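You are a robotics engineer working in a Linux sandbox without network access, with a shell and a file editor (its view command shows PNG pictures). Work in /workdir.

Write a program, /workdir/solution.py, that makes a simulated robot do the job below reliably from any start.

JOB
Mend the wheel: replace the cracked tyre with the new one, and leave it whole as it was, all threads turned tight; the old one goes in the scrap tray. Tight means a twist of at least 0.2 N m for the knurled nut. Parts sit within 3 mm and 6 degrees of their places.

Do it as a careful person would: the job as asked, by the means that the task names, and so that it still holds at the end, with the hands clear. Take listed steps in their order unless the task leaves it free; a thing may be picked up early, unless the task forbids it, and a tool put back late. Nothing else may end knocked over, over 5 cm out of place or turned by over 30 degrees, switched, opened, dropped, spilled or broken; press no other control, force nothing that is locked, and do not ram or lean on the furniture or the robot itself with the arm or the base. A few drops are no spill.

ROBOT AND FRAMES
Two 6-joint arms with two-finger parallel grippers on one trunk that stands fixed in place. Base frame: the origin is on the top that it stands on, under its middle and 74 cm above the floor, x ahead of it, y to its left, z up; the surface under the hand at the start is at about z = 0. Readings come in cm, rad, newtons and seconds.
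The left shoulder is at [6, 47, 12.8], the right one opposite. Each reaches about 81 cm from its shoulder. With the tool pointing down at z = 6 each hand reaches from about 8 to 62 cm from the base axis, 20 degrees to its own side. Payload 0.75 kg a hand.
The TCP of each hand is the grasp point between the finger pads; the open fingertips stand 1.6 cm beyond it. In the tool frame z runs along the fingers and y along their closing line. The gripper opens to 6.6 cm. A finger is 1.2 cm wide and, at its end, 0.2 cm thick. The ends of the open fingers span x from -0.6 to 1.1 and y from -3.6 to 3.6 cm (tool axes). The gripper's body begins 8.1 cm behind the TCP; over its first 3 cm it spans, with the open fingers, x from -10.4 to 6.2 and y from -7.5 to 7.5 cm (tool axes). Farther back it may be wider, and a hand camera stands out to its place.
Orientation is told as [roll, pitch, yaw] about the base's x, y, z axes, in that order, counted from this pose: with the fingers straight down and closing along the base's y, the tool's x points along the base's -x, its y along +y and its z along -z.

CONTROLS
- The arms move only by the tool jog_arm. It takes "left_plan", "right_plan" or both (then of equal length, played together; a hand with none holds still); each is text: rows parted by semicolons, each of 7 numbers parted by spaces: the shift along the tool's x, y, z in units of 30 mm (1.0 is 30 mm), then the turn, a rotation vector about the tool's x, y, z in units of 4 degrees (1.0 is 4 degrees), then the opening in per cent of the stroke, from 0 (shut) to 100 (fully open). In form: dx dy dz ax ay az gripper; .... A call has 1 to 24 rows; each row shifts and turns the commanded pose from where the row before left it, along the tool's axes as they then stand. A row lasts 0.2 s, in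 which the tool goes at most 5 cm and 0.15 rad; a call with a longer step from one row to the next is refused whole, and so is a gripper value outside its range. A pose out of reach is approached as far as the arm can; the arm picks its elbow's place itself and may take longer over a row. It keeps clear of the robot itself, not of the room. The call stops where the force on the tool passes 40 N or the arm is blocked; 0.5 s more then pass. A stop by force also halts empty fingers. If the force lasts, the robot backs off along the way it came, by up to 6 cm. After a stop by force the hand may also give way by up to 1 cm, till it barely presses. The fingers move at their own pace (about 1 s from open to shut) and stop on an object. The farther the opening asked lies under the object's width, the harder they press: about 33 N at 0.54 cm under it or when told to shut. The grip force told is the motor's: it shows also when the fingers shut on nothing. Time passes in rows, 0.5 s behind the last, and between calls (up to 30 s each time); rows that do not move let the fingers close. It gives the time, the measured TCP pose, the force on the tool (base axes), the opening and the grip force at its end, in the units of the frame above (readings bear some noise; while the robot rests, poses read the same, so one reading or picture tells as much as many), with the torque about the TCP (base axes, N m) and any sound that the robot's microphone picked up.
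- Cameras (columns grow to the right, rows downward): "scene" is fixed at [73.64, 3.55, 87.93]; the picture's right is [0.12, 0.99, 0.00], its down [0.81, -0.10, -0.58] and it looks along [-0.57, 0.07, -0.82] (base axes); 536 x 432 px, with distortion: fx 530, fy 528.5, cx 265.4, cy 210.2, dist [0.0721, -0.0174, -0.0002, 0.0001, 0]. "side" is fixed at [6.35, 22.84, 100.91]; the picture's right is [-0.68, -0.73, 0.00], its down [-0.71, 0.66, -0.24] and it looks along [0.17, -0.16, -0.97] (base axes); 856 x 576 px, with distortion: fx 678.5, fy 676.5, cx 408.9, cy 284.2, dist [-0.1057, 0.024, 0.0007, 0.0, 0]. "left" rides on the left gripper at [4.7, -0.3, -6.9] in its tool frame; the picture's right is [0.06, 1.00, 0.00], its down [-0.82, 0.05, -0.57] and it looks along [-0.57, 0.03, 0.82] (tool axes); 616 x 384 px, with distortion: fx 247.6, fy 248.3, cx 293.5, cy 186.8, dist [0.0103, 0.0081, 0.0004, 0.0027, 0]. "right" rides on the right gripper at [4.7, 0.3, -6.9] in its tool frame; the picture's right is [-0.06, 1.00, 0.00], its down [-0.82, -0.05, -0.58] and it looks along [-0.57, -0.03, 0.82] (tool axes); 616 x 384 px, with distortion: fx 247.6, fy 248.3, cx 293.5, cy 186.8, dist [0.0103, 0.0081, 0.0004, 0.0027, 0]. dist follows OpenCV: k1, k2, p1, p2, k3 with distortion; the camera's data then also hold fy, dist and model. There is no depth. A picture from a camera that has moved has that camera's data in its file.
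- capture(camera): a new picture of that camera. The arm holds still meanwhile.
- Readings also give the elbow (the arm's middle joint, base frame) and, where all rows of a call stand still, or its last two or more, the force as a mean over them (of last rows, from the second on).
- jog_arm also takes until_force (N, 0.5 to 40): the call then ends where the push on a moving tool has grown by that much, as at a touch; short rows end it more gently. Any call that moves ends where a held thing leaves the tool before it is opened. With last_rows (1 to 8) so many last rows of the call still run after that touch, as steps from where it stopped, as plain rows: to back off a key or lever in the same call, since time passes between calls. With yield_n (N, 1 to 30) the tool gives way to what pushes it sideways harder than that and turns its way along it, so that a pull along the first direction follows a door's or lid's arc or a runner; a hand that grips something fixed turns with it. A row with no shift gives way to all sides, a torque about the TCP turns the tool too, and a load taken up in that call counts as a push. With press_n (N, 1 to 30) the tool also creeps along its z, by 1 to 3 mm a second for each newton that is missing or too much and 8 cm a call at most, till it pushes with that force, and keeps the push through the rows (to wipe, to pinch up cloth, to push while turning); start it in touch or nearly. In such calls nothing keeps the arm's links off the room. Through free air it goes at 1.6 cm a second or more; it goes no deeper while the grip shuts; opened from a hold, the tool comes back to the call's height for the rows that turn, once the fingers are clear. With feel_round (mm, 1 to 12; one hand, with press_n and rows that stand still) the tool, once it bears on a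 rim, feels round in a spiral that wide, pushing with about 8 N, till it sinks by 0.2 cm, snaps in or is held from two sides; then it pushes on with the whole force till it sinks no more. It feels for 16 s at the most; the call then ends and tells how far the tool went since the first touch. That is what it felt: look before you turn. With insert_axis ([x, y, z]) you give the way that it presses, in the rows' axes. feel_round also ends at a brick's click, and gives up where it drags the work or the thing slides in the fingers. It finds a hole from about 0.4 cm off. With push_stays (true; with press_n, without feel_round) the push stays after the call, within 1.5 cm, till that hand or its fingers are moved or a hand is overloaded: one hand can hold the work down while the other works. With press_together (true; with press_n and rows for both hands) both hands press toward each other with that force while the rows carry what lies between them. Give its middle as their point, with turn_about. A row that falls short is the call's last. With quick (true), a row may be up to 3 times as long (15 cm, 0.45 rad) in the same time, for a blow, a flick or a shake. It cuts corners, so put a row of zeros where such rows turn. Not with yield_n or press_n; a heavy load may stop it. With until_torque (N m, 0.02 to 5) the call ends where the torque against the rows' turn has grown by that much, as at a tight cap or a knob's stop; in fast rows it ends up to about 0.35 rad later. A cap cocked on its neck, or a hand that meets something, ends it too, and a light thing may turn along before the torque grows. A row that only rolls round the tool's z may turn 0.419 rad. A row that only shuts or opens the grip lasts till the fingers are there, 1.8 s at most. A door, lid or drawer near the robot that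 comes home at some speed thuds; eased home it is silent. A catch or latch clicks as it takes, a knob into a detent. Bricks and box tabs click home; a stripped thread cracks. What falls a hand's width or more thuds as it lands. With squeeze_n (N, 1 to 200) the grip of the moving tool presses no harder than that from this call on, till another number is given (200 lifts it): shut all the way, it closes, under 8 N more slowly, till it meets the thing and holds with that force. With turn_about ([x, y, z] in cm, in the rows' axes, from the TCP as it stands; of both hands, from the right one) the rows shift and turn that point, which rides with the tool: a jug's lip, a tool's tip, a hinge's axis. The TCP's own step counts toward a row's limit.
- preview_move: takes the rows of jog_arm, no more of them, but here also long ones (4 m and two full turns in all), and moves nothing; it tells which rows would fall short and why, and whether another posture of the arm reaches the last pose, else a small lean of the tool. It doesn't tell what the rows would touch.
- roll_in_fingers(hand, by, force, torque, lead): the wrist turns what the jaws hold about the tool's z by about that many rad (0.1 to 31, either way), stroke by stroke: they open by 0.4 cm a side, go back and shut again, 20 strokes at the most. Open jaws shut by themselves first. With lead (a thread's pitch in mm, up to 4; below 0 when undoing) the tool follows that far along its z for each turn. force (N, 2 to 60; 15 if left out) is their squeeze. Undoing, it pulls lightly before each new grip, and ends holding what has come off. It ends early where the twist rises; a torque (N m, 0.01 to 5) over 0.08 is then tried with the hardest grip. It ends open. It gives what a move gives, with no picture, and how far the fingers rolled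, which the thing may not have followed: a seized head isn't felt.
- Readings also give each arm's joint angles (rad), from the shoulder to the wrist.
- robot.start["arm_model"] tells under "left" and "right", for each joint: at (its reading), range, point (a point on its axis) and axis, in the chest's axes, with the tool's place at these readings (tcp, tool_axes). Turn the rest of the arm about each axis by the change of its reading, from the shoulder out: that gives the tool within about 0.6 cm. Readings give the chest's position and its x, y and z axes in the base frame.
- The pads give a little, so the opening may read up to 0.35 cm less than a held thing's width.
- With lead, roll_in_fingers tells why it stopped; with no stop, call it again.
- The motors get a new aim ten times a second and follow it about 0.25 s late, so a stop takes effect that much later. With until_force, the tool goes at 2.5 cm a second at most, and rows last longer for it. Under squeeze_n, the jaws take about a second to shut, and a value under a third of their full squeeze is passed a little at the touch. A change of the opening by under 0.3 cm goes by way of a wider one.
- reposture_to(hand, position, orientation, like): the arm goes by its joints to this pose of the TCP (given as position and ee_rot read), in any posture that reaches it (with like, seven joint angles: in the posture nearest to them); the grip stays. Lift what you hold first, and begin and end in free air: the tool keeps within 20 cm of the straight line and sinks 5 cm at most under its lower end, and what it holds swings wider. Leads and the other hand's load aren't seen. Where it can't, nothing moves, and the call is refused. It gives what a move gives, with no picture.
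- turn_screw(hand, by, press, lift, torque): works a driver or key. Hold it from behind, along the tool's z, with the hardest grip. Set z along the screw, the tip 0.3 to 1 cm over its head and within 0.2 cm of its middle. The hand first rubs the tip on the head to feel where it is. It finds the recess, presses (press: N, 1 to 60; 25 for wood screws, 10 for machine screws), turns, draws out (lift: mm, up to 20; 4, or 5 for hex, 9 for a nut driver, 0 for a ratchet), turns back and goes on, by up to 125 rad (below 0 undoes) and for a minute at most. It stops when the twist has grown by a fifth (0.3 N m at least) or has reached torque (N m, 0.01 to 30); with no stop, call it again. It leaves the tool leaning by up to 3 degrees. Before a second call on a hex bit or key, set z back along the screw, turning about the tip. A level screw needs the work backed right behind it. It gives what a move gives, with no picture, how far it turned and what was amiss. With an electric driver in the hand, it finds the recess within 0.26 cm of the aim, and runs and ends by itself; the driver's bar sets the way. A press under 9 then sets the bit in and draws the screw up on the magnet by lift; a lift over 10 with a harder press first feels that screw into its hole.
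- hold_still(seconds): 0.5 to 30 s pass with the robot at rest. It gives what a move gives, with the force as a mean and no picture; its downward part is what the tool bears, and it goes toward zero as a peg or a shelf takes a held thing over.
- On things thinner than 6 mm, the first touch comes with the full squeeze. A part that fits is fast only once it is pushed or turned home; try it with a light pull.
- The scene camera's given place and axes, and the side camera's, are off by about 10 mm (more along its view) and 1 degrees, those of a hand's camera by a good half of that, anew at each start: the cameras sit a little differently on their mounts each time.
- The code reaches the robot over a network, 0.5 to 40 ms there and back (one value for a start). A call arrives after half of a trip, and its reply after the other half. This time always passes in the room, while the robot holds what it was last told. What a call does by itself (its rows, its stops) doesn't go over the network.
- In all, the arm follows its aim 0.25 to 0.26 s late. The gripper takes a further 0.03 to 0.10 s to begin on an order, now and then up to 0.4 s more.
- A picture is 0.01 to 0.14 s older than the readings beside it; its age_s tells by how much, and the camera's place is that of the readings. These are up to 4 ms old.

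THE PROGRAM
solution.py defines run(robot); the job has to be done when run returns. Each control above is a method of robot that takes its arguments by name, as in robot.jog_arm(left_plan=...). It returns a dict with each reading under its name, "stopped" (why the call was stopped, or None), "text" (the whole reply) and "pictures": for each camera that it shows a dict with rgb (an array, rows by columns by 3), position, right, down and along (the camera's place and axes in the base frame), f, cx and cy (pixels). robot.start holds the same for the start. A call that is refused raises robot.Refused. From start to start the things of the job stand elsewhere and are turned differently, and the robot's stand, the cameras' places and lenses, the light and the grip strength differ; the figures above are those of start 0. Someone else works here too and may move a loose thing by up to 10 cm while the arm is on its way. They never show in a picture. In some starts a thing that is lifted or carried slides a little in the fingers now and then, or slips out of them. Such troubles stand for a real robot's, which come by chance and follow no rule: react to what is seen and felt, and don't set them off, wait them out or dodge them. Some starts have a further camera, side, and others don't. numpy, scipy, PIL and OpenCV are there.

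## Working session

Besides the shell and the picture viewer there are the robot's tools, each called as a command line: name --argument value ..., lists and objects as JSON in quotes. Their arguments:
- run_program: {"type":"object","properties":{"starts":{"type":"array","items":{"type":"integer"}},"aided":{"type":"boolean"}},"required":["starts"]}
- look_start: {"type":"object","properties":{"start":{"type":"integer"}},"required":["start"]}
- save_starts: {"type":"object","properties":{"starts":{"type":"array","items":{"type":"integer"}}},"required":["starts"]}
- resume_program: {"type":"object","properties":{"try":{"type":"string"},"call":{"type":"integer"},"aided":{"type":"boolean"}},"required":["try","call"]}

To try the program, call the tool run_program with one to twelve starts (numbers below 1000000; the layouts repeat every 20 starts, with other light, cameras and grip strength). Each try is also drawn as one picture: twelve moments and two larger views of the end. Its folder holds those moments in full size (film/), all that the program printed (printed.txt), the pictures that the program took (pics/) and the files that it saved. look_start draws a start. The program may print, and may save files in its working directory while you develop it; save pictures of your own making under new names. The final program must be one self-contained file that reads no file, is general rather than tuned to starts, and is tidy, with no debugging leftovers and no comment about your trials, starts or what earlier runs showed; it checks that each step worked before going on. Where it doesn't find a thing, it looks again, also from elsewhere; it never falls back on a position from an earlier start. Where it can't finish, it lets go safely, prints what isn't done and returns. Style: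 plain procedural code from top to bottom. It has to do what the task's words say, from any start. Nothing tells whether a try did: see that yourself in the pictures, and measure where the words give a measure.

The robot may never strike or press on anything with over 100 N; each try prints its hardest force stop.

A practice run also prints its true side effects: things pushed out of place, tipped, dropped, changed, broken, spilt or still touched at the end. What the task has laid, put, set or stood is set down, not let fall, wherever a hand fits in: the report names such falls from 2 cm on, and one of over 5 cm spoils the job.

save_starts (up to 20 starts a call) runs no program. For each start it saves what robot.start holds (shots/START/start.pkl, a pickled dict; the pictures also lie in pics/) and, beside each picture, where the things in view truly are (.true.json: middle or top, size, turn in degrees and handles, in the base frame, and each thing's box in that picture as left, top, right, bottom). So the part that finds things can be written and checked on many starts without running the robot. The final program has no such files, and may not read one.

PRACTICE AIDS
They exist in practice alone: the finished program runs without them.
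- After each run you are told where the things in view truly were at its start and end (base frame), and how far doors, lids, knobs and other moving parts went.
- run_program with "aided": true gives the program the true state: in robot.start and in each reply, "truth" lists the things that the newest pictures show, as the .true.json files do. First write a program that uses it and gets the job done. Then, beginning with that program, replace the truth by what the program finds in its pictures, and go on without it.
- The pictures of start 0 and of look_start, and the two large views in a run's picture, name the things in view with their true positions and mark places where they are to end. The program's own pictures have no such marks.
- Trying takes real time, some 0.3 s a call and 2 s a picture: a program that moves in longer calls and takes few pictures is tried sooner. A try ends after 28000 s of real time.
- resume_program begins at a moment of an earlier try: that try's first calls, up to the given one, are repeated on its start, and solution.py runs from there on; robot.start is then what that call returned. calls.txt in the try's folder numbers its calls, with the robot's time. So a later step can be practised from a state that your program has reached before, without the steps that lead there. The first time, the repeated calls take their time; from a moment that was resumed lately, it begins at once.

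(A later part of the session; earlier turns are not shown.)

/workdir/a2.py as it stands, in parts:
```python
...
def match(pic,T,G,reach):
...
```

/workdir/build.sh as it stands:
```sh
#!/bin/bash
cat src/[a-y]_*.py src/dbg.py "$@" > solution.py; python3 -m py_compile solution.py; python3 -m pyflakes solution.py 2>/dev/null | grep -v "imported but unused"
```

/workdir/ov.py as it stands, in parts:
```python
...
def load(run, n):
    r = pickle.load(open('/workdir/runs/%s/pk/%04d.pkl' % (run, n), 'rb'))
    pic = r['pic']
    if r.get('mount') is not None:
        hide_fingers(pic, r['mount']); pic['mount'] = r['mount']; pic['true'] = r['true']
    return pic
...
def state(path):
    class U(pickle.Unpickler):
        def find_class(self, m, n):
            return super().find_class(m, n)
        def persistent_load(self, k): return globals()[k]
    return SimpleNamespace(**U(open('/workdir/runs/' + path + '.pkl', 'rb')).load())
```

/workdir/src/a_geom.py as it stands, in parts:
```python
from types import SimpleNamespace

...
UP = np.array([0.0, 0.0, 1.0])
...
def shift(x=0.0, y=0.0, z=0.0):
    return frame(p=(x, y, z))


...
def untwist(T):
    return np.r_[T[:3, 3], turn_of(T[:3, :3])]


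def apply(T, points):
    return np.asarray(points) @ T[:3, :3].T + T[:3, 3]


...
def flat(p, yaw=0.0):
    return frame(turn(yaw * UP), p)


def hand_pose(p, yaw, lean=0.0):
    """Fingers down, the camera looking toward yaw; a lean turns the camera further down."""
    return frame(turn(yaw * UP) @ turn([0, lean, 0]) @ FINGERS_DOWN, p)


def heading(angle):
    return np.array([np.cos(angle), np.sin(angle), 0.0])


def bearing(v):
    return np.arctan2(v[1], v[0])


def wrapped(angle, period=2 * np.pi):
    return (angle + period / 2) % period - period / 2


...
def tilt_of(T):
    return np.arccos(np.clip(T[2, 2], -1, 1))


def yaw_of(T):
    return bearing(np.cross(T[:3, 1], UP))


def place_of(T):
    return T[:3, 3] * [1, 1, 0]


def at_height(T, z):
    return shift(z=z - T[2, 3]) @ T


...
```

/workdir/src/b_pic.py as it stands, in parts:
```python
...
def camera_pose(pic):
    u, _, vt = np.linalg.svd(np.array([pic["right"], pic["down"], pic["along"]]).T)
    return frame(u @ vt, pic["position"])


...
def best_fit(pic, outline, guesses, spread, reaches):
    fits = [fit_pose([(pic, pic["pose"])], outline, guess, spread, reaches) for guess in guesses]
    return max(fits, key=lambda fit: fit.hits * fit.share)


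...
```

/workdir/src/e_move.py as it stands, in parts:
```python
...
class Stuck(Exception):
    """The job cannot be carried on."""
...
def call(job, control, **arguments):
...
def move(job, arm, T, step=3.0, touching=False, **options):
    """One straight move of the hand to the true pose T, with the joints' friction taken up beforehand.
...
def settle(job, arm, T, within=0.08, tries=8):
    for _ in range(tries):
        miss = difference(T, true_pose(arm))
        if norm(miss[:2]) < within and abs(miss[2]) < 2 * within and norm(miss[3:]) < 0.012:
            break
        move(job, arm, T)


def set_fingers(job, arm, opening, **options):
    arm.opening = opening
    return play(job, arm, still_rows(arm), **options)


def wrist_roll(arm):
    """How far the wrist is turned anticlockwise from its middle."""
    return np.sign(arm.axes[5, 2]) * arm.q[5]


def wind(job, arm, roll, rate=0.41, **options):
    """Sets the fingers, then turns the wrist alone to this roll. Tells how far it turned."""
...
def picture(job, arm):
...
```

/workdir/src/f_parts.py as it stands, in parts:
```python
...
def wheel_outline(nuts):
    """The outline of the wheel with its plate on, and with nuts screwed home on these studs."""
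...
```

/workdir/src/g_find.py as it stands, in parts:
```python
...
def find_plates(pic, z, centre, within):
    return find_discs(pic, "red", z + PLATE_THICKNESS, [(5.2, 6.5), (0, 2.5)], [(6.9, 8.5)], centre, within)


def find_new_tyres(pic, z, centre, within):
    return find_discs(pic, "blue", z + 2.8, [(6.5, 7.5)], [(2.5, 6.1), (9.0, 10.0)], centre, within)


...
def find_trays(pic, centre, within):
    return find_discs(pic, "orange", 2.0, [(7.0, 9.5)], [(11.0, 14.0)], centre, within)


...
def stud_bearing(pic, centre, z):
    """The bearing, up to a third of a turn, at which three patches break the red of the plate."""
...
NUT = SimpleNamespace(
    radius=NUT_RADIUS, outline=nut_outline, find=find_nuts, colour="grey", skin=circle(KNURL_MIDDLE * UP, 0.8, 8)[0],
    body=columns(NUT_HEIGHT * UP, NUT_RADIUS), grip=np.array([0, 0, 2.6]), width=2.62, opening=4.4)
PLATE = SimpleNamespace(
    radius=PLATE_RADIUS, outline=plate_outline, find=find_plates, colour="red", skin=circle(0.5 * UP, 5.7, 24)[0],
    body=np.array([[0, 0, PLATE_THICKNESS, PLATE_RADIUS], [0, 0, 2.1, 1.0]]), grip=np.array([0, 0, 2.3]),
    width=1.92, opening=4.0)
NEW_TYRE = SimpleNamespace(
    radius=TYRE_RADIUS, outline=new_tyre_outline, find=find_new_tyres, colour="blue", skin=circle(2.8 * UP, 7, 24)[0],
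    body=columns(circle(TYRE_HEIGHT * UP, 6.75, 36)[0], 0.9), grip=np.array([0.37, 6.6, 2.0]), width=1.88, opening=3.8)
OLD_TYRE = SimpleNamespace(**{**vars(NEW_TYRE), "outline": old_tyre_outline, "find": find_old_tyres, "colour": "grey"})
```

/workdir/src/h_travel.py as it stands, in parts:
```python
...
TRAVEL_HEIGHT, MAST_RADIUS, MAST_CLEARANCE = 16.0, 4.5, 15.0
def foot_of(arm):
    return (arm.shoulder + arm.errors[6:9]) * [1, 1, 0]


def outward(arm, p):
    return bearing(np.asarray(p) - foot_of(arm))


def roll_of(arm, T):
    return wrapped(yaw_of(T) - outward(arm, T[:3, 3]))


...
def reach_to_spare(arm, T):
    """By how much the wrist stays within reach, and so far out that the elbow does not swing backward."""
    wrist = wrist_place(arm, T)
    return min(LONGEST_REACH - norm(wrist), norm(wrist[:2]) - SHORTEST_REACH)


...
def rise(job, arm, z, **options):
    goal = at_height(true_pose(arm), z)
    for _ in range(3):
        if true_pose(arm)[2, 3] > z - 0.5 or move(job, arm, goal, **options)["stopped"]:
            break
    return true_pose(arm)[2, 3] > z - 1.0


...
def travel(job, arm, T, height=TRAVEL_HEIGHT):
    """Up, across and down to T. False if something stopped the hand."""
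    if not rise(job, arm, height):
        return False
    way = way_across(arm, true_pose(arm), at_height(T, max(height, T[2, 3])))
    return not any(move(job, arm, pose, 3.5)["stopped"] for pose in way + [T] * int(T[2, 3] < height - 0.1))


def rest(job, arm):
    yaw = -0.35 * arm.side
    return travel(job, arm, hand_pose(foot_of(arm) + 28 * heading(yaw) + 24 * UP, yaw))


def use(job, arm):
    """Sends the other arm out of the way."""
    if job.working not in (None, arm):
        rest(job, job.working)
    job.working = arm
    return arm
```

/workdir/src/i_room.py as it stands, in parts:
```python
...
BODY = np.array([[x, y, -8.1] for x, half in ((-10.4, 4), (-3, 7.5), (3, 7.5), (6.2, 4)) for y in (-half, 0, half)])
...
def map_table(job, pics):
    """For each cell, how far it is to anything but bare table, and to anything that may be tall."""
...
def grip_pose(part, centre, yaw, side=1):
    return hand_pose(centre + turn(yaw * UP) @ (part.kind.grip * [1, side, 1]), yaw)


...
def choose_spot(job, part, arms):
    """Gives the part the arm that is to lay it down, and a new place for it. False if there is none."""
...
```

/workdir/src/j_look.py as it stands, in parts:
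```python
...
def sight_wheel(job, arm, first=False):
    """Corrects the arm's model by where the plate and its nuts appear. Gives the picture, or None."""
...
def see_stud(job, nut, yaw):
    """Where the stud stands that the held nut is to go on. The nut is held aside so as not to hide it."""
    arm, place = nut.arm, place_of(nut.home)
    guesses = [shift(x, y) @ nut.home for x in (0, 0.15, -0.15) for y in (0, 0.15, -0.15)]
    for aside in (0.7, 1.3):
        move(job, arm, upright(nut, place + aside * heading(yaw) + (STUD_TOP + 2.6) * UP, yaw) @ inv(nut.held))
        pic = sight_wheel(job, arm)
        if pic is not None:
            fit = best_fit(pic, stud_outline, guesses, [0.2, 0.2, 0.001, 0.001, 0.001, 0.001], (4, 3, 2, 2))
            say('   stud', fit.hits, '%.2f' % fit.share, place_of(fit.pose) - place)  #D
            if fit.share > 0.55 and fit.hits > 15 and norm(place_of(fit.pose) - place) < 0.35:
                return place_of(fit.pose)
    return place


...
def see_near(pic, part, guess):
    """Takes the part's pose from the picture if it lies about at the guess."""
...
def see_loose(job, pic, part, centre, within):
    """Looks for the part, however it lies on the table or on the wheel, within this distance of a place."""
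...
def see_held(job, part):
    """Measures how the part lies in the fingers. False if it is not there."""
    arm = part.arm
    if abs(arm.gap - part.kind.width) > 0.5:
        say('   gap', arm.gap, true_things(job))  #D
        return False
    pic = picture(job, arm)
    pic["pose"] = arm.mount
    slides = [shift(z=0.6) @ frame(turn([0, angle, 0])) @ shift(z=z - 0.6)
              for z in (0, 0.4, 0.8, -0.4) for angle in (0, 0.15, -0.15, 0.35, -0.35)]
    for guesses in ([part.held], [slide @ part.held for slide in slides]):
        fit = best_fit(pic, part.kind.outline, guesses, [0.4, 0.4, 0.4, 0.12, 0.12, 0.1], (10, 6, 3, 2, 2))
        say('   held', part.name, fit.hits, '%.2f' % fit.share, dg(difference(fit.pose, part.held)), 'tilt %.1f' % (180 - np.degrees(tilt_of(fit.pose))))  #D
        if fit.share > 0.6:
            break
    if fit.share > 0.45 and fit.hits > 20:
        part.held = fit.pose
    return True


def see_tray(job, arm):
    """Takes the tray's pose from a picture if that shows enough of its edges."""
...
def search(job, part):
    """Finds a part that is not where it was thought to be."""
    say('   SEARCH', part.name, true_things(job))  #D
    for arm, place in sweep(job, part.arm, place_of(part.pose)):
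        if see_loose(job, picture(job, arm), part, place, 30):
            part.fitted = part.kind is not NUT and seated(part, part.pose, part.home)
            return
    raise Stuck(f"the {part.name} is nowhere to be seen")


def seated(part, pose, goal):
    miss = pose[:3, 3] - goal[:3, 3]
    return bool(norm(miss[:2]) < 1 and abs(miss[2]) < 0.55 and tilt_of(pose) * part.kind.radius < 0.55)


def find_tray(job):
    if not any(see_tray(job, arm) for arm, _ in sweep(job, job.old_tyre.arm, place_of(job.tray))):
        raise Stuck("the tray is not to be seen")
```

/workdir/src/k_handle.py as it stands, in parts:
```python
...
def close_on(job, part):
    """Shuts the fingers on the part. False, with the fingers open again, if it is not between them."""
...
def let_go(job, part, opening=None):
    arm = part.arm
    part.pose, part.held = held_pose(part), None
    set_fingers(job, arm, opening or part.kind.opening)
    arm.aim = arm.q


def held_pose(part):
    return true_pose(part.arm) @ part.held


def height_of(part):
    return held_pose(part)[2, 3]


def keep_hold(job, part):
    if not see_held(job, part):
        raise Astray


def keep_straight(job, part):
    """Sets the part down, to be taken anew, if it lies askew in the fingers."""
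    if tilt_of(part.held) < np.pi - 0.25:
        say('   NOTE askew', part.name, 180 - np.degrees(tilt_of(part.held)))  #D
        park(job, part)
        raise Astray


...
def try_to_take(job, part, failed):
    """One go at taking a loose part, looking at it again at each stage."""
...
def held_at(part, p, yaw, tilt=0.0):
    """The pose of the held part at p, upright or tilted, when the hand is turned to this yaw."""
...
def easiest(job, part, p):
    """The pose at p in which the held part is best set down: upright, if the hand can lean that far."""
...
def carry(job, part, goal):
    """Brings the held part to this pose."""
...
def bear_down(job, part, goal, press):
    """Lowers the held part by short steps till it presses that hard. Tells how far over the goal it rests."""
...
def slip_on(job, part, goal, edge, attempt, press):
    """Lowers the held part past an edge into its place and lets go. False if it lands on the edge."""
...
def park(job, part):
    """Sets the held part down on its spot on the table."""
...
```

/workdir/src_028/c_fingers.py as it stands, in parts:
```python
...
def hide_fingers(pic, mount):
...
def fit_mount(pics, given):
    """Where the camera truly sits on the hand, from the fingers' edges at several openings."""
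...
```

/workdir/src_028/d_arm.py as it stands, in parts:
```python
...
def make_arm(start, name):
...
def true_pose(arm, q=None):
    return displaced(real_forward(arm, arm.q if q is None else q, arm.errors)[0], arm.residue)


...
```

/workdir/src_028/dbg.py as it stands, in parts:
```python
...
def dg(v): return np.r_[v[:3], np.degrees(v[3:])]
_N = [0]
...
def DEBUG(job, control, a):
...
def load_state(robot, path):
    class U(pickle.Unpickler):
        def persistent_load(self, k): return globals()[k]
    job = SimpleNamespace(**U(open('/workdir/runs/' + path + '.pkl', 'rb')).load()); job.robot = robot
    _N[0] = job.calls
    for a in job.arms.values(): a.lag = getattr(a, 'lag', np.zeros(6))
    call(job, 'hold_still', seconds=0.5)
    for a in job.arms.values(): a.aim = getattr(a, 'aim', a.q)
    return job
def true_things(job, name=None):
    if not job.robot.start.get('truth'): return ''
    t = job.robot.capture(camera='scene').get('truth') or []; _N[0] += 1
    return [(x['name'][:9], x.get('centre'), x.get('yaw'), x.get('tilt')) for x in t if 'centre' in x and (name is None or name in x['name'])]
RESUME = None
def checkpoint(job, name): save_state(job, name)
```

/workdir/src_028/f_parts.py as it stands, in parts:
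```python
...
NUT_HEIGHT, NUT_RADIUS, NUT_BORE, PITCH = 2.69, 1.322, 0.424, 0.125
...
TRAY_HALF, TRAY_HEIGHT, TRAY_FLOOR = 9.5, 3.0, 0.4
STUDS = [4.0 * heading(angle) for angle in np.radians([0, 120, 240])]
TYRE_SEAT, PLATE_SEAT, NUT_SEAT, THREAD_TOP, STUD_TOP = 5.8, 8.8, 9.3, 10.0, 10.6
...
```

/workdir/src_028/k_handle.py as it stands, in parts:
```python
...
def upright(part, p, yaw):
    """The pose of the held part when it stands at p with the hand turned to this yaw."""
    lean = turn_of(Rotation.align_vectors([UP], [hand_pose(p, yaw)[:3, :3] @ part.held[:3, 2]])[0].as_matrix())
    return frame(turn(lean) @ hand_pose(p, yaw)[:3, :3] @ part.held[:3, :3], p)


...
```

```bash
cd /workdir && python3 - <<'EOF'
def sub(path, old, new):
    s=open(path).read(); assert s.count(old)==1, (path, old, s.count(old)); open(path,'w').write(s.replace(old,new))
sub('src/h_travel.py', '''def rest(job, arm):
    yaw = -0.35 * arm.side
    return travel(job, arm, hand_pose(foot_of(arm) + 28 * heading(yaw) + 24 * UP, yaw))
''', '''def rest(job, arm, inward=0.35):
    yaw = -inward * arm.side
    return travel(job, arm, hand_pose(foot_of(arm) + 28 * heading(yaw) + 24 * UP, yaw))
''')
sub('src/j_look.py', '''            part.fitted = part.kind is not NUT and seated(part, part.pose, part.home)
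''', '''            part.fitted = seated(part, part.pose, part.home, 1.1)
''')
sub('src/j_look.py', '''def seated(part, pose, goal):
    miss = pose[:3, 3] - goal[:3, 3]
    return bool(norm(miss[:2]) < 1 and abs(miss[2]) < 0.55 and tilt_of(pose) * part.kind.radius < 0.55)
''', '''def seated(part, pose, goal, high=0.55, aside=0.8):
    miss = pose[:3, 3] - goal[:3, 3]
    return bool(norm(miss[:2]) < aside and abs(miss[2]) < high and tilt_of(pose) * part.kind.radius < 0.55)


def check_place(job, part, goal, high=0.55, aside=0.8):
    """Takes the open hand up and makes sure that the part lies where it was put."""
    rise(job, part.arm, 15)
    if not see_near(picture(job, part.arm), part, part.pose):
        search(job, part)
    if not seated(part, part.pose, goal, high, aside):
        say('   NOTE not in place', part.name, part.pose[:3, 3], goal[:3, 3])  #D
        raise Astray
''')
sub('src/j_look.py', 'move(job, arm, upright(nut,', 'move(job, arm, held_at(nut,')
EOF
cat > src/l_steps.py <<'EOF'


# ---------------------------------------------------------------- finding the way about

def make_part(name, kind, home):
    return SimpleNamespace(name=name, kind=kind, home=home, pose=home, fitted=True, held=None, arm=None,
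                           spots=[], grip_yaw=0.0, grip_side=1)


def scene_picture(job):
    pic = job.robot.capture(camera="scene")["pictures"]["scene"]
    DEBUG(job, "picture", dict(arm=None, pic=pic))  #D
    return dict(pic, pose=camera_pose(pic))


def look_for(job, pics, name, find):
    """The place, and the picture, of the best thing that find(picture) gives. The hands look too if need be."""
    lookouts = [(arm, inward) for inward in (1.0, 0.5, 1.5, 0.0) for arm in job.arms.values()]
    while True:
        found = [(score, p, pic) for pic in pics for score, p in find(pic)[:1] if score > 0.45]
        if found:
            return max(found, key=lambda item: item[0])[1:]
        if not lookouts:
            raise Stuck(f"the {name} is nowhere to be seen")
        say('   NOTE look again', name)  #D
        arm, inward = lookouts.pop(0)
        rest(job, use(job, arm), inward)
        pic = picture(job, arm)
        pics += [{"pose": camera_pose(pic), **pic}, scene_picture(job)]


def measure_mount(job, arm):
    """Measures the camera's place on the hand. Gives a picture with the fingers open."""
    for inward in (0.35, 0.9, 0.0):
        rest(job, arm, inward)
        pics = []
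        for opening in (2.6, 4.5, 6.6):
            set_fingers(job, arm, opening)
            pics.append(picture(job, arm))
        mount, share = fit_mount(pics, inv(arm.read) @ camera_pose(pics[-1]))
        say('mount', dg(untwist(mount)), share)  #D
        if share > 0.7:
            arm.mount = mount
            hide_fingers(pics[-1], mount)
            return pics[-1]
    raise Stuck(f"the {arm.name} camera does not show its fingers")


def get_to_know(job, arm):
    """Measures where the hand and its camera truly are, by the wheel. Gives the pictures taken."""
    pic, taken_at = measure_mount(job, use(job, arm)), arm.q
    wheel, views = place_of(job.wheel), []
    for back, z, roll in ((7, 18, 0), (4, 16, 0), (7, 19, 0.5), (6, 18, -0.5), (9, 21, 0)):
        yaw = outward(arm, wheel) + roll
        travel(job, arm, hand_pose(wheel - back * heading(yaw) + z * UP, yaw))
        views += filter(None, [sight_wheel(job, arm, first=not views)])
        if len(views) == 2:
            return views + [dict(pic, pose=true_pose(arm, taken_at) @ arm.mount)]
    raise Stuck(f"the {arm.name} hand does not see the wheel")


def survey(job):
    for arm in job.arms.values():
        rest(job, arm)
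    first = job.robot.start["pictures"]["scene"]
    pics = [dict(first, pose=camera_pose(first)), scene_picture(job)]
    wheel, pic = look_for(job, pics, "wheel", lambda pic: find_plates(pic, PLATE_SEAT, [25, 0], 25))
    guess = flat(wheel, stud_bearing(pic, wheel, NUT_SEAT + 2))
    pose = best_fit(pic, wheel_outline([0, 1, 2]), [guess], [0.5, 0.5, 0.01, 0.001, 0.001, 0.1], (4, 3, 2, 2)).pose
    job.wheel = flat(place_of(pose), bearing(pose[:3, 0]))
    job.nuts = [make_part("nut", NUT, job.wheel @ shift(*stud + NUT_SEAT * UP)) for stud in STUDS]
    job.plate = make_part("plate", PLATE, job.wheel @ shift(z=PLATE_SEAT))
    job.old_tyre = make_part("cracked tyre", OLD_TYRE, job.wheel @ shift(z=TYRE_SEAT))
    job.new_tyre = make_part("new tyre", NEW_TYRE, job.old_tyre.home)
    job.parts = job.nuts + [job.plate, job.old_tyre, job.new_tyre]
    views = [pic for arm in job.arms.values() for pic in get_to_know(job, arm)]
    tyre = look_for(job, pics, "new tyre", lambda pic: find_new_tyres(pic, 0, wheel, 45))[0]
    tray = look_for(job, pics, "tray", lambda pic: find_trays(pic, wheel, 45))[0]
    job.new_tyre.pose, job.new_tyre.fitted, job.tray = flat(tyre), False, flat(tray, bearing(job.wheel[:3, 0]))
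    job.new_tyre.arm, job.old_tyre.arm = (min(job.arms.values(), key=lambda arm: norm(p - foot_of(arm)))
                                          for p in (tyre, tray))
    map_table(job, pics + views)
    for part in [job.plate] + job.nuts:
        if not choose_spot(job, part, job.arms.values()):
            raise Stuck(f"there is no place for the {part.name}")
        say('spot', part.name, part.arm.name, part.spots)  #D


# ---------------------------------------------------------------- the nuts

STROKE, TIGHT, TIGHT_ENOUGH = 2.75, 0.38, 0.28


def twist_felt(job, arm):
    return job.reply[arm.name + "_ft_torque"][2]


def regrip(job, nut, roll):
    """Takes the open fingers round the nut on its stud, to this roll of the wrist."""
    arm = nut.arm
    arm.opening = NUT.opening
    wind(job, arm, roll)
    settle(job, arm, grip_pose(nut, place_of(nut.home) + nut.pose[2, 3] * UP, yaw_of(true_pose(arm))), 0.15, 5)


def turn_nut(job, nut, roll, **options):
    """Shuts the fingers on the nut and turns it, to this roll of the wrist. Tells how many turns it went up."""
    arm = nut.arm
    arm.opening = 0
    turns = wind(job, arm, roll, **options) / (2 * np.pi)
    if abs(arm.gap - NUT.width) > 0.4:
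        raise Astray
    nut.pose = at_height(nut.pose, np.clip(nut.pose[2, 3] + turns * PITCH, NUT_SEAT, THREAD_TOP))
    return turns


def unscrew(job, nut, turns):
    for stroke in range(int(turns * 1.5) + 2):
        regrip(job, nut, -STROKE)
        turns -= turn_nut(job, nut, np.clip(2 * np.pi * turns - STROKE, 0, STROKE), squeeze_n=12 if stroke else 200)
        if turns < 0.03:
            return
    raise Stuck("a nut does not turn")


def take_nut_off(job, nut):
    arm = nut.arm
    travel(job, arm, grip_pose(nut, nut.home[:3, 3] + 3 * UP, outward(arm, nut.home[:3, 3])))
    sight_wheel(job, arm)
    for turns in (6.3, 2, 2, 3):
        unscrew(job, nut, turns)
        if close_on(job, nut):
            move(job, arm, shift(z=1.8) @ true_pose(arm), 0.4, until_force=12)
            keep_hold(job, nut)
            if height_of(nut) > STUD_TOP:
                return
            let_go(job, nut)
            nut.pose = at_height(nut.home, THREAD_TOP)
    raise Stuck("a nut does not come off")


def run_down(job, nut):
    """Turns the nut clockwise until it meets the plate. Tells the twist of free running, or None if it never does."""
    arm, turns, running = nut.arm, 0, []
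    for stroke in range(12):
        regrip(job, nut, STROKE)
        if stroke < 2:
            set_fingers(job, arm, 0, squeeze_n=15)
            move(job, arm, shift(z=-0.25) @ true_pose(arm), touching=True)
        turns -= turn_nut(job, nut, -STROKE, squeeze_n=15 if stroke < 2 else 200, until_torque=0.15)
        say('   turned %.2f' % turns, [t[1:] for t in true_things(job, 'nut') if t[1][2] > 5])  #D
        if job.reply["stopped"] and turns > 5:
            return np.median(running)
        running.append(twist_felt(job, arm))
    return None


def tighten(job, nut, running):
    """Turns the nut on in small steps, to well over the twist asked for. Tells the most that it bore."""
    arm, felt = nut.arm, []
    regrip(job, nut, 1.5)
    set_fingers(job, arm, 0, squeeze_n=200)
    while len(felt) < 40 and sum(twist > 0.2 for twist in felt) < 12 and max(felt, default=0) < TIGHT:
        turn_nut(job, nut, wrist_roll(arm) - (0.06 if felt and felt[-1] > 0.1 else 0.1))
        first = twist_felt(job, arm)
        if first - running > 0.25:
            call(job, "hold_still", seconds=0.5)
        felt.append((first + twist_felt(job, arm)) / 2 - running)
    say('   TIGHT', np.array(felt), running, [t[1:] for t in true_things(job, 'nut') if t[1][2] > 5])  #D
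    return max(felt)


def screw_nut_on(job, nut):
    arm, place = nut.arm, place_of(nut.home)
    yaw = outward(arm, place)
    keep_straight(job, nut)
    carry(job, nut, held_at(nut, place + (STUD_TOP + 2.8) * UP, yaw))
    checkpoint(job, 'nut_over%d' % sum(n.fitted for n in job.nuts))  #D
    if not any(slip_on(job, nut, held_at(nut, see_stud(job, nut, yaw) + THREAD_TOP * UP, yaw), STUD_TOP, attempt, 6.5)
               for attempt in range(16)):
        raise Stuck("a nut does not go on its stud")
    nut.pose = at_height(nut.home, THREAD_TOP)
    running = run_down(job, nut)
    if running is None or not any(tighten(job, nut, running) > TIGHT_ENOUGH for _ in range(3)):
        say('   NOTE not tight')  #D
        raise Astray
    open_fingers(job, arm, NUT.opening)
    check_place(job, nut, nut.home)


# ---------------------------------------------------------------- the plate

def lift_plate_off(job, plate):
    arm, centre, turned = plate.arm, plate.home[:3, 3], bearing(job.wheel[:3, 0])
    plate.grip_yaw = min(np.radians([60, 180, 300]), key=lambda a: abs(wrapped(a + turned - outward(arm, centre))))
    hand = grip_pose(plate, centre, turned + plate.grip_yaw)
    for _ in range(3):
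        travel(job, arm, shift(z=3) @ hand)
        sight_wheel(job, arm)
        move(job, arm, hand, 0.5, until_force=10)
        settle(job, arm, hand, 0.08, 5)
        plate.pose = plate.home
        if close_on(job, plate):
            move(job, arm, shift(z=3) @ true_pose(arm), 0.3, until_force=20)
            keep_hold(job, plate)
            if height_of(plate) > STUD_TOP:
                return
            bear_down(job, plate, plate.home, 10)
            let_go(job, plate)
    raise Stuck("the plate does not come off")


def put_plate_on(job, plate):
    keep_straight(job, plate)
    goal = next(pose for pose in (plate.home @ flat([0, 0, 0], angle) for angle in np.radians([0, 120, 240]))
                if abs(roll_of(plate.arm, pose @ inv(plate.held))) < 2.6)
    carry(job, plate, at_height(goal, STUD_TOP + 1.5))
    checkpoint(job, 'plate_over')  #D
    if not any(slip_on(job, plate, goal, STUD_TOP, attempt, 8) for attempt in range(16)):
        raise Stuck("the plate does not go on")
    check_place(job, plate, goal)


# ---------------------------------------------------------------- the tyres

def hub_grips(job, tyre):
    """Yaws and sides, best first, at which the tyre's arm holds it on the hub with a finger between two spokes."""
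    def worth(grip):
        T = grip_pose(tyre, tyre.home[:3, 3], *grip)
        mast = norm(apply(T, BODY)[:, :2], axis=1).min() - MAST_RADIUS
        return min(reach_to_spare(tyre.arm, at_height(T, TRAVEL_HEIGHT)), 4) + min(mast, 4) - abs(roll_of(tyre.arm, T))
    gaps = bearing(job.wheel[:3, 0]) + np.radians([60, 180, 300])
    return sorted(((gap - side * np.pi / 2, side) for gap in gaps for side in (1, -1)), key=worth, reverse=True)


def draw_off(job, tyre):
    """Lifts the held tyre off the hub, giving way to the side whenever it begins to bind."""
    arm = tyre.arm
    goal, sag = true_pose(arm), 0.15 * heading(outward(arm, tyre.home[:3, 3]))
    sideways = np.cross(UP, place_of(tyre.home) - place_of(goal)) / tyre.kind.grip[1]
    for _ in range(12):
        move(job, arm, shift(*sag) @ at_height(goal, true_pose(arm)[2, 3] + 1.0), 0.3, until_force=15)
        sag = np.zeros(3)
        if abs(twist_felt(job, arm)) > 0.1:
            say('   NOTE binds', twist_felt(job, arm))  #D
            goal = shift(*0.08 * np.sign(twist_felt(job, arm)) * sideways) @ goal
            move(job, arm, at_height(goal, true_pose(arm)[2, 3] - 0.1))
        elif height_of(tyre) > PLATE_SEAT + 0.2:
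            break
    keep_hold(job, tyre)
    return height_of(tyre) > PLATE_SEAT - 0.2


def pull_tyre_off(job, tyre):
    arm = tyre.arm
    for ahead in (0, 0.1, -0.1, 0.2, 0, 0.1):
        hand = grip_pose(tyre, tyre.home[:3, 3], *hub_grips(job, tyre)[0]) @ shift(x=-ahead)
        travel(job, arm, shift(z=4) @ hand)
        settle(job, arm, shift(z=3.5) @ hand, 0.2, 3)
        move(job, arm, hand, 0.5, until_force=10)
        settle(job, arm, hand, 0.08, 6)
        tyre.pose = tyre.home
        if close_on(job, tyre):
            if draw_off(job, tyre):
                return
            say('   NOTE jam')  #D
            move(job, arm, hand, 0.3, until_force=15)
            let_go(job, tyre)
    raise Stuck(f"the {tyre.name} does not come off")


def put_in_tray(job, tyre):
    arm = tyre.arm
    for _ in range(4):
        place = place_of(job.tray)
        goal = easiest(job, tyre, place + TRAY_FLOOR * UP)
        if goal is None:
            raise Stuck("the tray is out of reach")
        carry(job, tyre, shift(z=TRAY_HEIGHT + 1) @ goal)
        see_tray(job, arm)
        if norm(place_of(job.tray) - place) < 1:
            goal = held_at(tyre, place_of(job.tray) + TRAY_FLOOR * UP, yaw_of(true_pose(arm)))
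            settle(job, arm, shift(z=TRAY_HEIGHT + 0.5) @ goal @ inv(tyre.held), 0.3, 3)
            over = bear_down(job, tyre, goal, 7)
            keep_hold(job, tyre)
            if over < 0.8 and seated(tyre, held_pose(tyre), goal, 1):
                let_go(job, tyre, 3.4)
                return check_place(job, tyre, goal, 1, 2)
            break
    say('   NOTE tray missed')  #D
    park(job, tyre)
    find_tray(job)
    raise Astray


def put_tyre_on(job, tyre):
    keep_straight(job, tyre)
    yaw = next(yaw for yaw, side in hub_grips(job, tyre) if side * tyre.held[1, 3] < 0)
    carry(job, tyre, held_at(tyre, place_of(job.wheel) + (STUD_TOP + 1) * UP, yaw))
    if not any(slip_on(job, tyre, held_at(tyre, tyre.home[:3, 3], yaw), PLATE_SEAT, attempt, 12)
               for attempt in range(16)):
        raise Stuck("the new tyre does not go on")
    check_place(job, tyre, tyre.home)


# ---------------------------------------------------------------- the job

def take(job, part):
    """Takes the part from its place on the wheel, or from wherever else it lies."""
    failed = []
    for _ in range(8):
        if part.fitted:
            rise(job, use(job, part.arm), TRAVEL_HEIGHT)
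            part.arm.opening = part.kind.opening
            take_off = take_nut_off if part.kind is NUT else lift_plate_off if part.kind is PLATE else pull_tyre_off
            take_off(job, part)
            part.fitted = False
            return
        if try_to_take(job, part, failed):
            return
    raise Stuck(f"the {part.name} could not be picked up")


def bring(job, part, put):
    """Takes the part and puts it in its next place, and begins anew whenever it goes astray."""
    for _ in range(8):
        try:
            take(job, part)
            return put(job, part)
        except Astray:
            say('   ASTRAY', part.name, true_things(job))  #D
            if part.held is not None:
                let_go(job, part)
            open_fingers(job, part.arm, part.kind.opening)
            checkpoint(job, 'drop%d' % _N[0])  #D
            search(job, part)
    raise Stuck(f"the {part.name} keeps going astray")


def fit(job, part, put):
    bring(job, part, put)
    part.pose, part.fitted = part.home, True


def take_nuts_off(job):
    for nut in sorted(job.nuts, key=lambda nut: nut.arm is job.plate.arm):
        if nut.fitted:  #D
         bring(job, nut, park)
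        checkpoint(job, 'off%d' % sum(not n.fitted for n in job.nuts))  #D


def take_plate_off(job):
    bring(job, job.plate, park)


def scrap_old_tyre(job):
    find_tray(job)
    bring(job, job.old_tyre, put_in_tray)


def fit_new_tyre(job):
    job.new_tyre.grip_side = hub_grips(job, job.new_tyre)[0][1]
    fit(job, job.new_tyre, put_tyre_on)


def fit_plate(job):
    fit(job, job.plate, put_plate_on)


def fit_nuts(job):
    for nut in sorted(job.nuts, key=lambda nut: nut.arm is not job.plate.arm):
        if not nut.fitted:  #D
         fit(job, nut, screw_nut_on)


def stand_down(job):
    """Sets down what is still held, opens the fingers and takes the hand away."""
    for part in job.parts:
        with suppress(Stuck, Astray, job.robot.Refused):
            if part.held is not None:
                park(job, part)
        with suppress(Stuck, Astray, job.robot.Refused):
            if part.held is not None:
                bear_down(job, part, at_height(held_pose(part), 0), 7)
        part.held = None
    if job.working is not None:
        with suppress(Stuck, job.robot.Refused):
            open_fingers(job, job.working, max(job.working.opening, job.working.gap + 1.6))
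            rest(job, job.working)


STEPS = [("find the parts", survey), ("take the nuts off", take_nuts_off), ("take the plate off", take_plate_off),
         ("scrap the cracked tyre", scrap_old_tyre), ("fit the new tyre", fit_new_tyre),
         ("fit the plate", fit_plate), ("fit and tighten the nuts", fit_nuts)]


def run(robot):
    job = load_state(robot, RESUME[0]) if RESUME else None  #D
    if not RESUME:  #D
     arms = {name: make_arm(robot.start, name) for name in ("left", "right")}
     job = SimpleNamespace(robot=robot, arms=arms, working=None, parts=[])
    for done, (name, step) in enumerate(STEPS):
        if RESUME and done < RESUME[1]: continue  #D
        try:
            say('=====', name)  #D
            step(job)
            checkpoint(job, 'step%d' % (done + 1))  #D
        except (Stuck, robot.Refused) as trouble:
            say('STUCK', trouble, true_things(job))  #D
            stand_down(job)
            print(f"Stopped: {trouble}. Not done: {', '.join(name for name, _ in STEPS[done:])}.")
            return
        except Exception:  #D
            import traceback; say(traceback.format_exc()); return  #D
    stand_down(job)
    print("The wheel is mended.")
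EOF
python3 - <<'EOF'
def sub(path, old, new):
    s=open(path).read(); assert s.count(old)==1, (path, old, s.count(old)); open(path,'w').write(s.replace(old,new))
sub('src/a_geom.py','from types import','from contextlib import suppress\nfrom types import')
sub('src/k_handle.py','''    arm = part.arm
    part.pose, part.held = held_pose(part), None
    set_fingers(job, arm, opening or part.kind.opening)
    arm.aim = arm.q
''','''    part.pose, part.held = held_pose(part), None
    open_fingers(job, part.arm, opening or part.kind.opening)
''')
sub('src/e_move.py','''def wrist_roll(arm):''','''def open_fingers(job, arm, opening):
    set_fingers(job, arm, opening)
    arm.aim = arm.q


def wrist_roll(arm):''')
sub('src/l_steps.py','def fit(job, part, put):','def mount_part(job, part, put):')
s=open('src/l_steps.py').read().replace(' fit(job,',' mount_part(job,'); open('src/l_steps.py','w').write(s)
sub('src/dbg.py',"    for a in job.arms.values(): a.lag","    for p in job.parts: p.grip_side = getattr(p, 'grip_side', 1)\n    for a in job.arms.values(): a.lag")
s=open('ev.sh').read().replace('DROPPED','ASTRAY'); open('ev.sh','w').write(s)
EOF
./build.sh; cat > t8.py <<'EOF'
exec(open('ov.py').read())
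import re,time
# replay the table sightings of run 028 through the new finder
say=lambda *a:None
res=[]
for run in ['028_start10','028_start13','028_start17','028_start15']:
    L=open('runs/%s/dbg.txt'%run).read().split('\n'); job=state(run+'/step3')
    for p in job.parts: p.grip_side=1
    n=None
    for l in L:
        m=re.match(r'#(\d+) picture',l)
        if m: n=int(m.group(1))
        m=re.match(r'   see (nut|plate|new tyre) (\d+) (\S+) \[([^\]]*)\]',l)
        if m and float(m.group(3))>0.55:
            v=np.array(m.group(4).split(),float)
            if v[2]>2: continue
            pic=load(run,n); pic['pose']=pic['true']@pic['mount']
            part=min([p for p in job.parts if p.name==m.group(1)],key=lambda p:norm(place_of(p.pose)-v[:3]))
            old=part.pose; t=time.time(); ok=see_loose(job,pic,part,v[:3]*[1,1,0],12); t=time.time()-t
            res.append((m.group(1),ok,norm((part.pose[:3,3]-v[:3])[:2]),part.pose[2,3]-v[2],np.degrees(tilt_of(part.pose)),t,pic['true'][2,3]))
            if not ok or res[-1][2]>0.15 or res[-1][4]>3: print(run,n,res[-1][0],ok,np.array(res[-1][2:]))
            part.pose=old
print(len(res),np.mean([r[5] for r in res]))
EOF
python3 t8.py
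```

```text
028_start13 206 new tyre True [ 0.364 -0.507  3.867  0.131  1.938]
028_start17 220 new tyre True [ 0.203 -0.435  3.007  0.16   1.994]
028_start15 423 nut True [ 0.15  -0.224  0.324  1.431  6.854]
028_start15 425 nut False [ 0.121 -0.126  0.267  1.402  2.855]
81 0.8555836589248093
```

```bash
cd /workdir && ls && wc -l src/*.py solution.py && cat build.sh ev.sh sh.sh && ./build.sh && python3 -c "import ast;ast.parse(open('solution.py').read())"
```

```text
__pycache__
a1.py
a2.py
a3.py
a4.py
a5.py
a6.py
a7.py
build.sh
ev.sh
exp
g0.npy
g1.npy
mont.py
mounts.pkl
ov.py
pics
runs
sh.sh
shots
solution.py
src
src_028
start0
t1.py
t10.py
t11.py
t2.py
t3.py
t4.py
t5.py
t6.py
t7.py
t8.py
t9.py
tt.py
v
vis0.py
    98 src/a_geom.py
   172 src/b_pic.py
    49 src/c_fingers.py
    90 src/d_arm.py
    54 src/dbg.py
   121 src/e_move.py
    67 src/f_parts.py
   101 src/g_find.py
    96 src/h_travel.py
    93 src/i_room.py
   198 src/j_look.py
   176 src/k_handle.py
   416 src/l_steps.py
  1731 solution.py
  3462 total
#!/bin/bash
cat src/[a-y]_*.py src/dbg.py "$@" > solution.py; python3 -m py_compile solution.py; python3 -m pyflakes solution.py 2>/dev/null | grep -v "imported but unused"
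#!/bin/bash
# events of a run
for d in runs/$1_*; do echo "== ${d#runs/} $(grep OVER $d/dbg.txt | awk '{printf "%s%s ", substr($3,1,1), $2}')"; grep -E "ASTRAY|SEARCH|STUCK|Traceback|Error|thud|a crack|cracks|blocked|passed|NOTE" $d/dbg.txt | sed -E "s/the commanded pose.*//; s/\[\('.*//" | cut -c1-${2:-200}; done
#!/bin/bash
sed -E "s/ t=[0-9.]+ (jog_|hold)//; s/\{'until_force': ([0-9]+)\}/uf\1/; s/stopped in row ([0-9]+) \([a-z]+ hand\): (.{28}).*/STOP\1 \2/; s/ T \[[^]]*, ([-0-9.]+)\]/ Tz \1/; s/  +/ /g; s/\[ /[/g; s/ \]/]/g" | grep -v picture | cut -c1-${1:-150}
```

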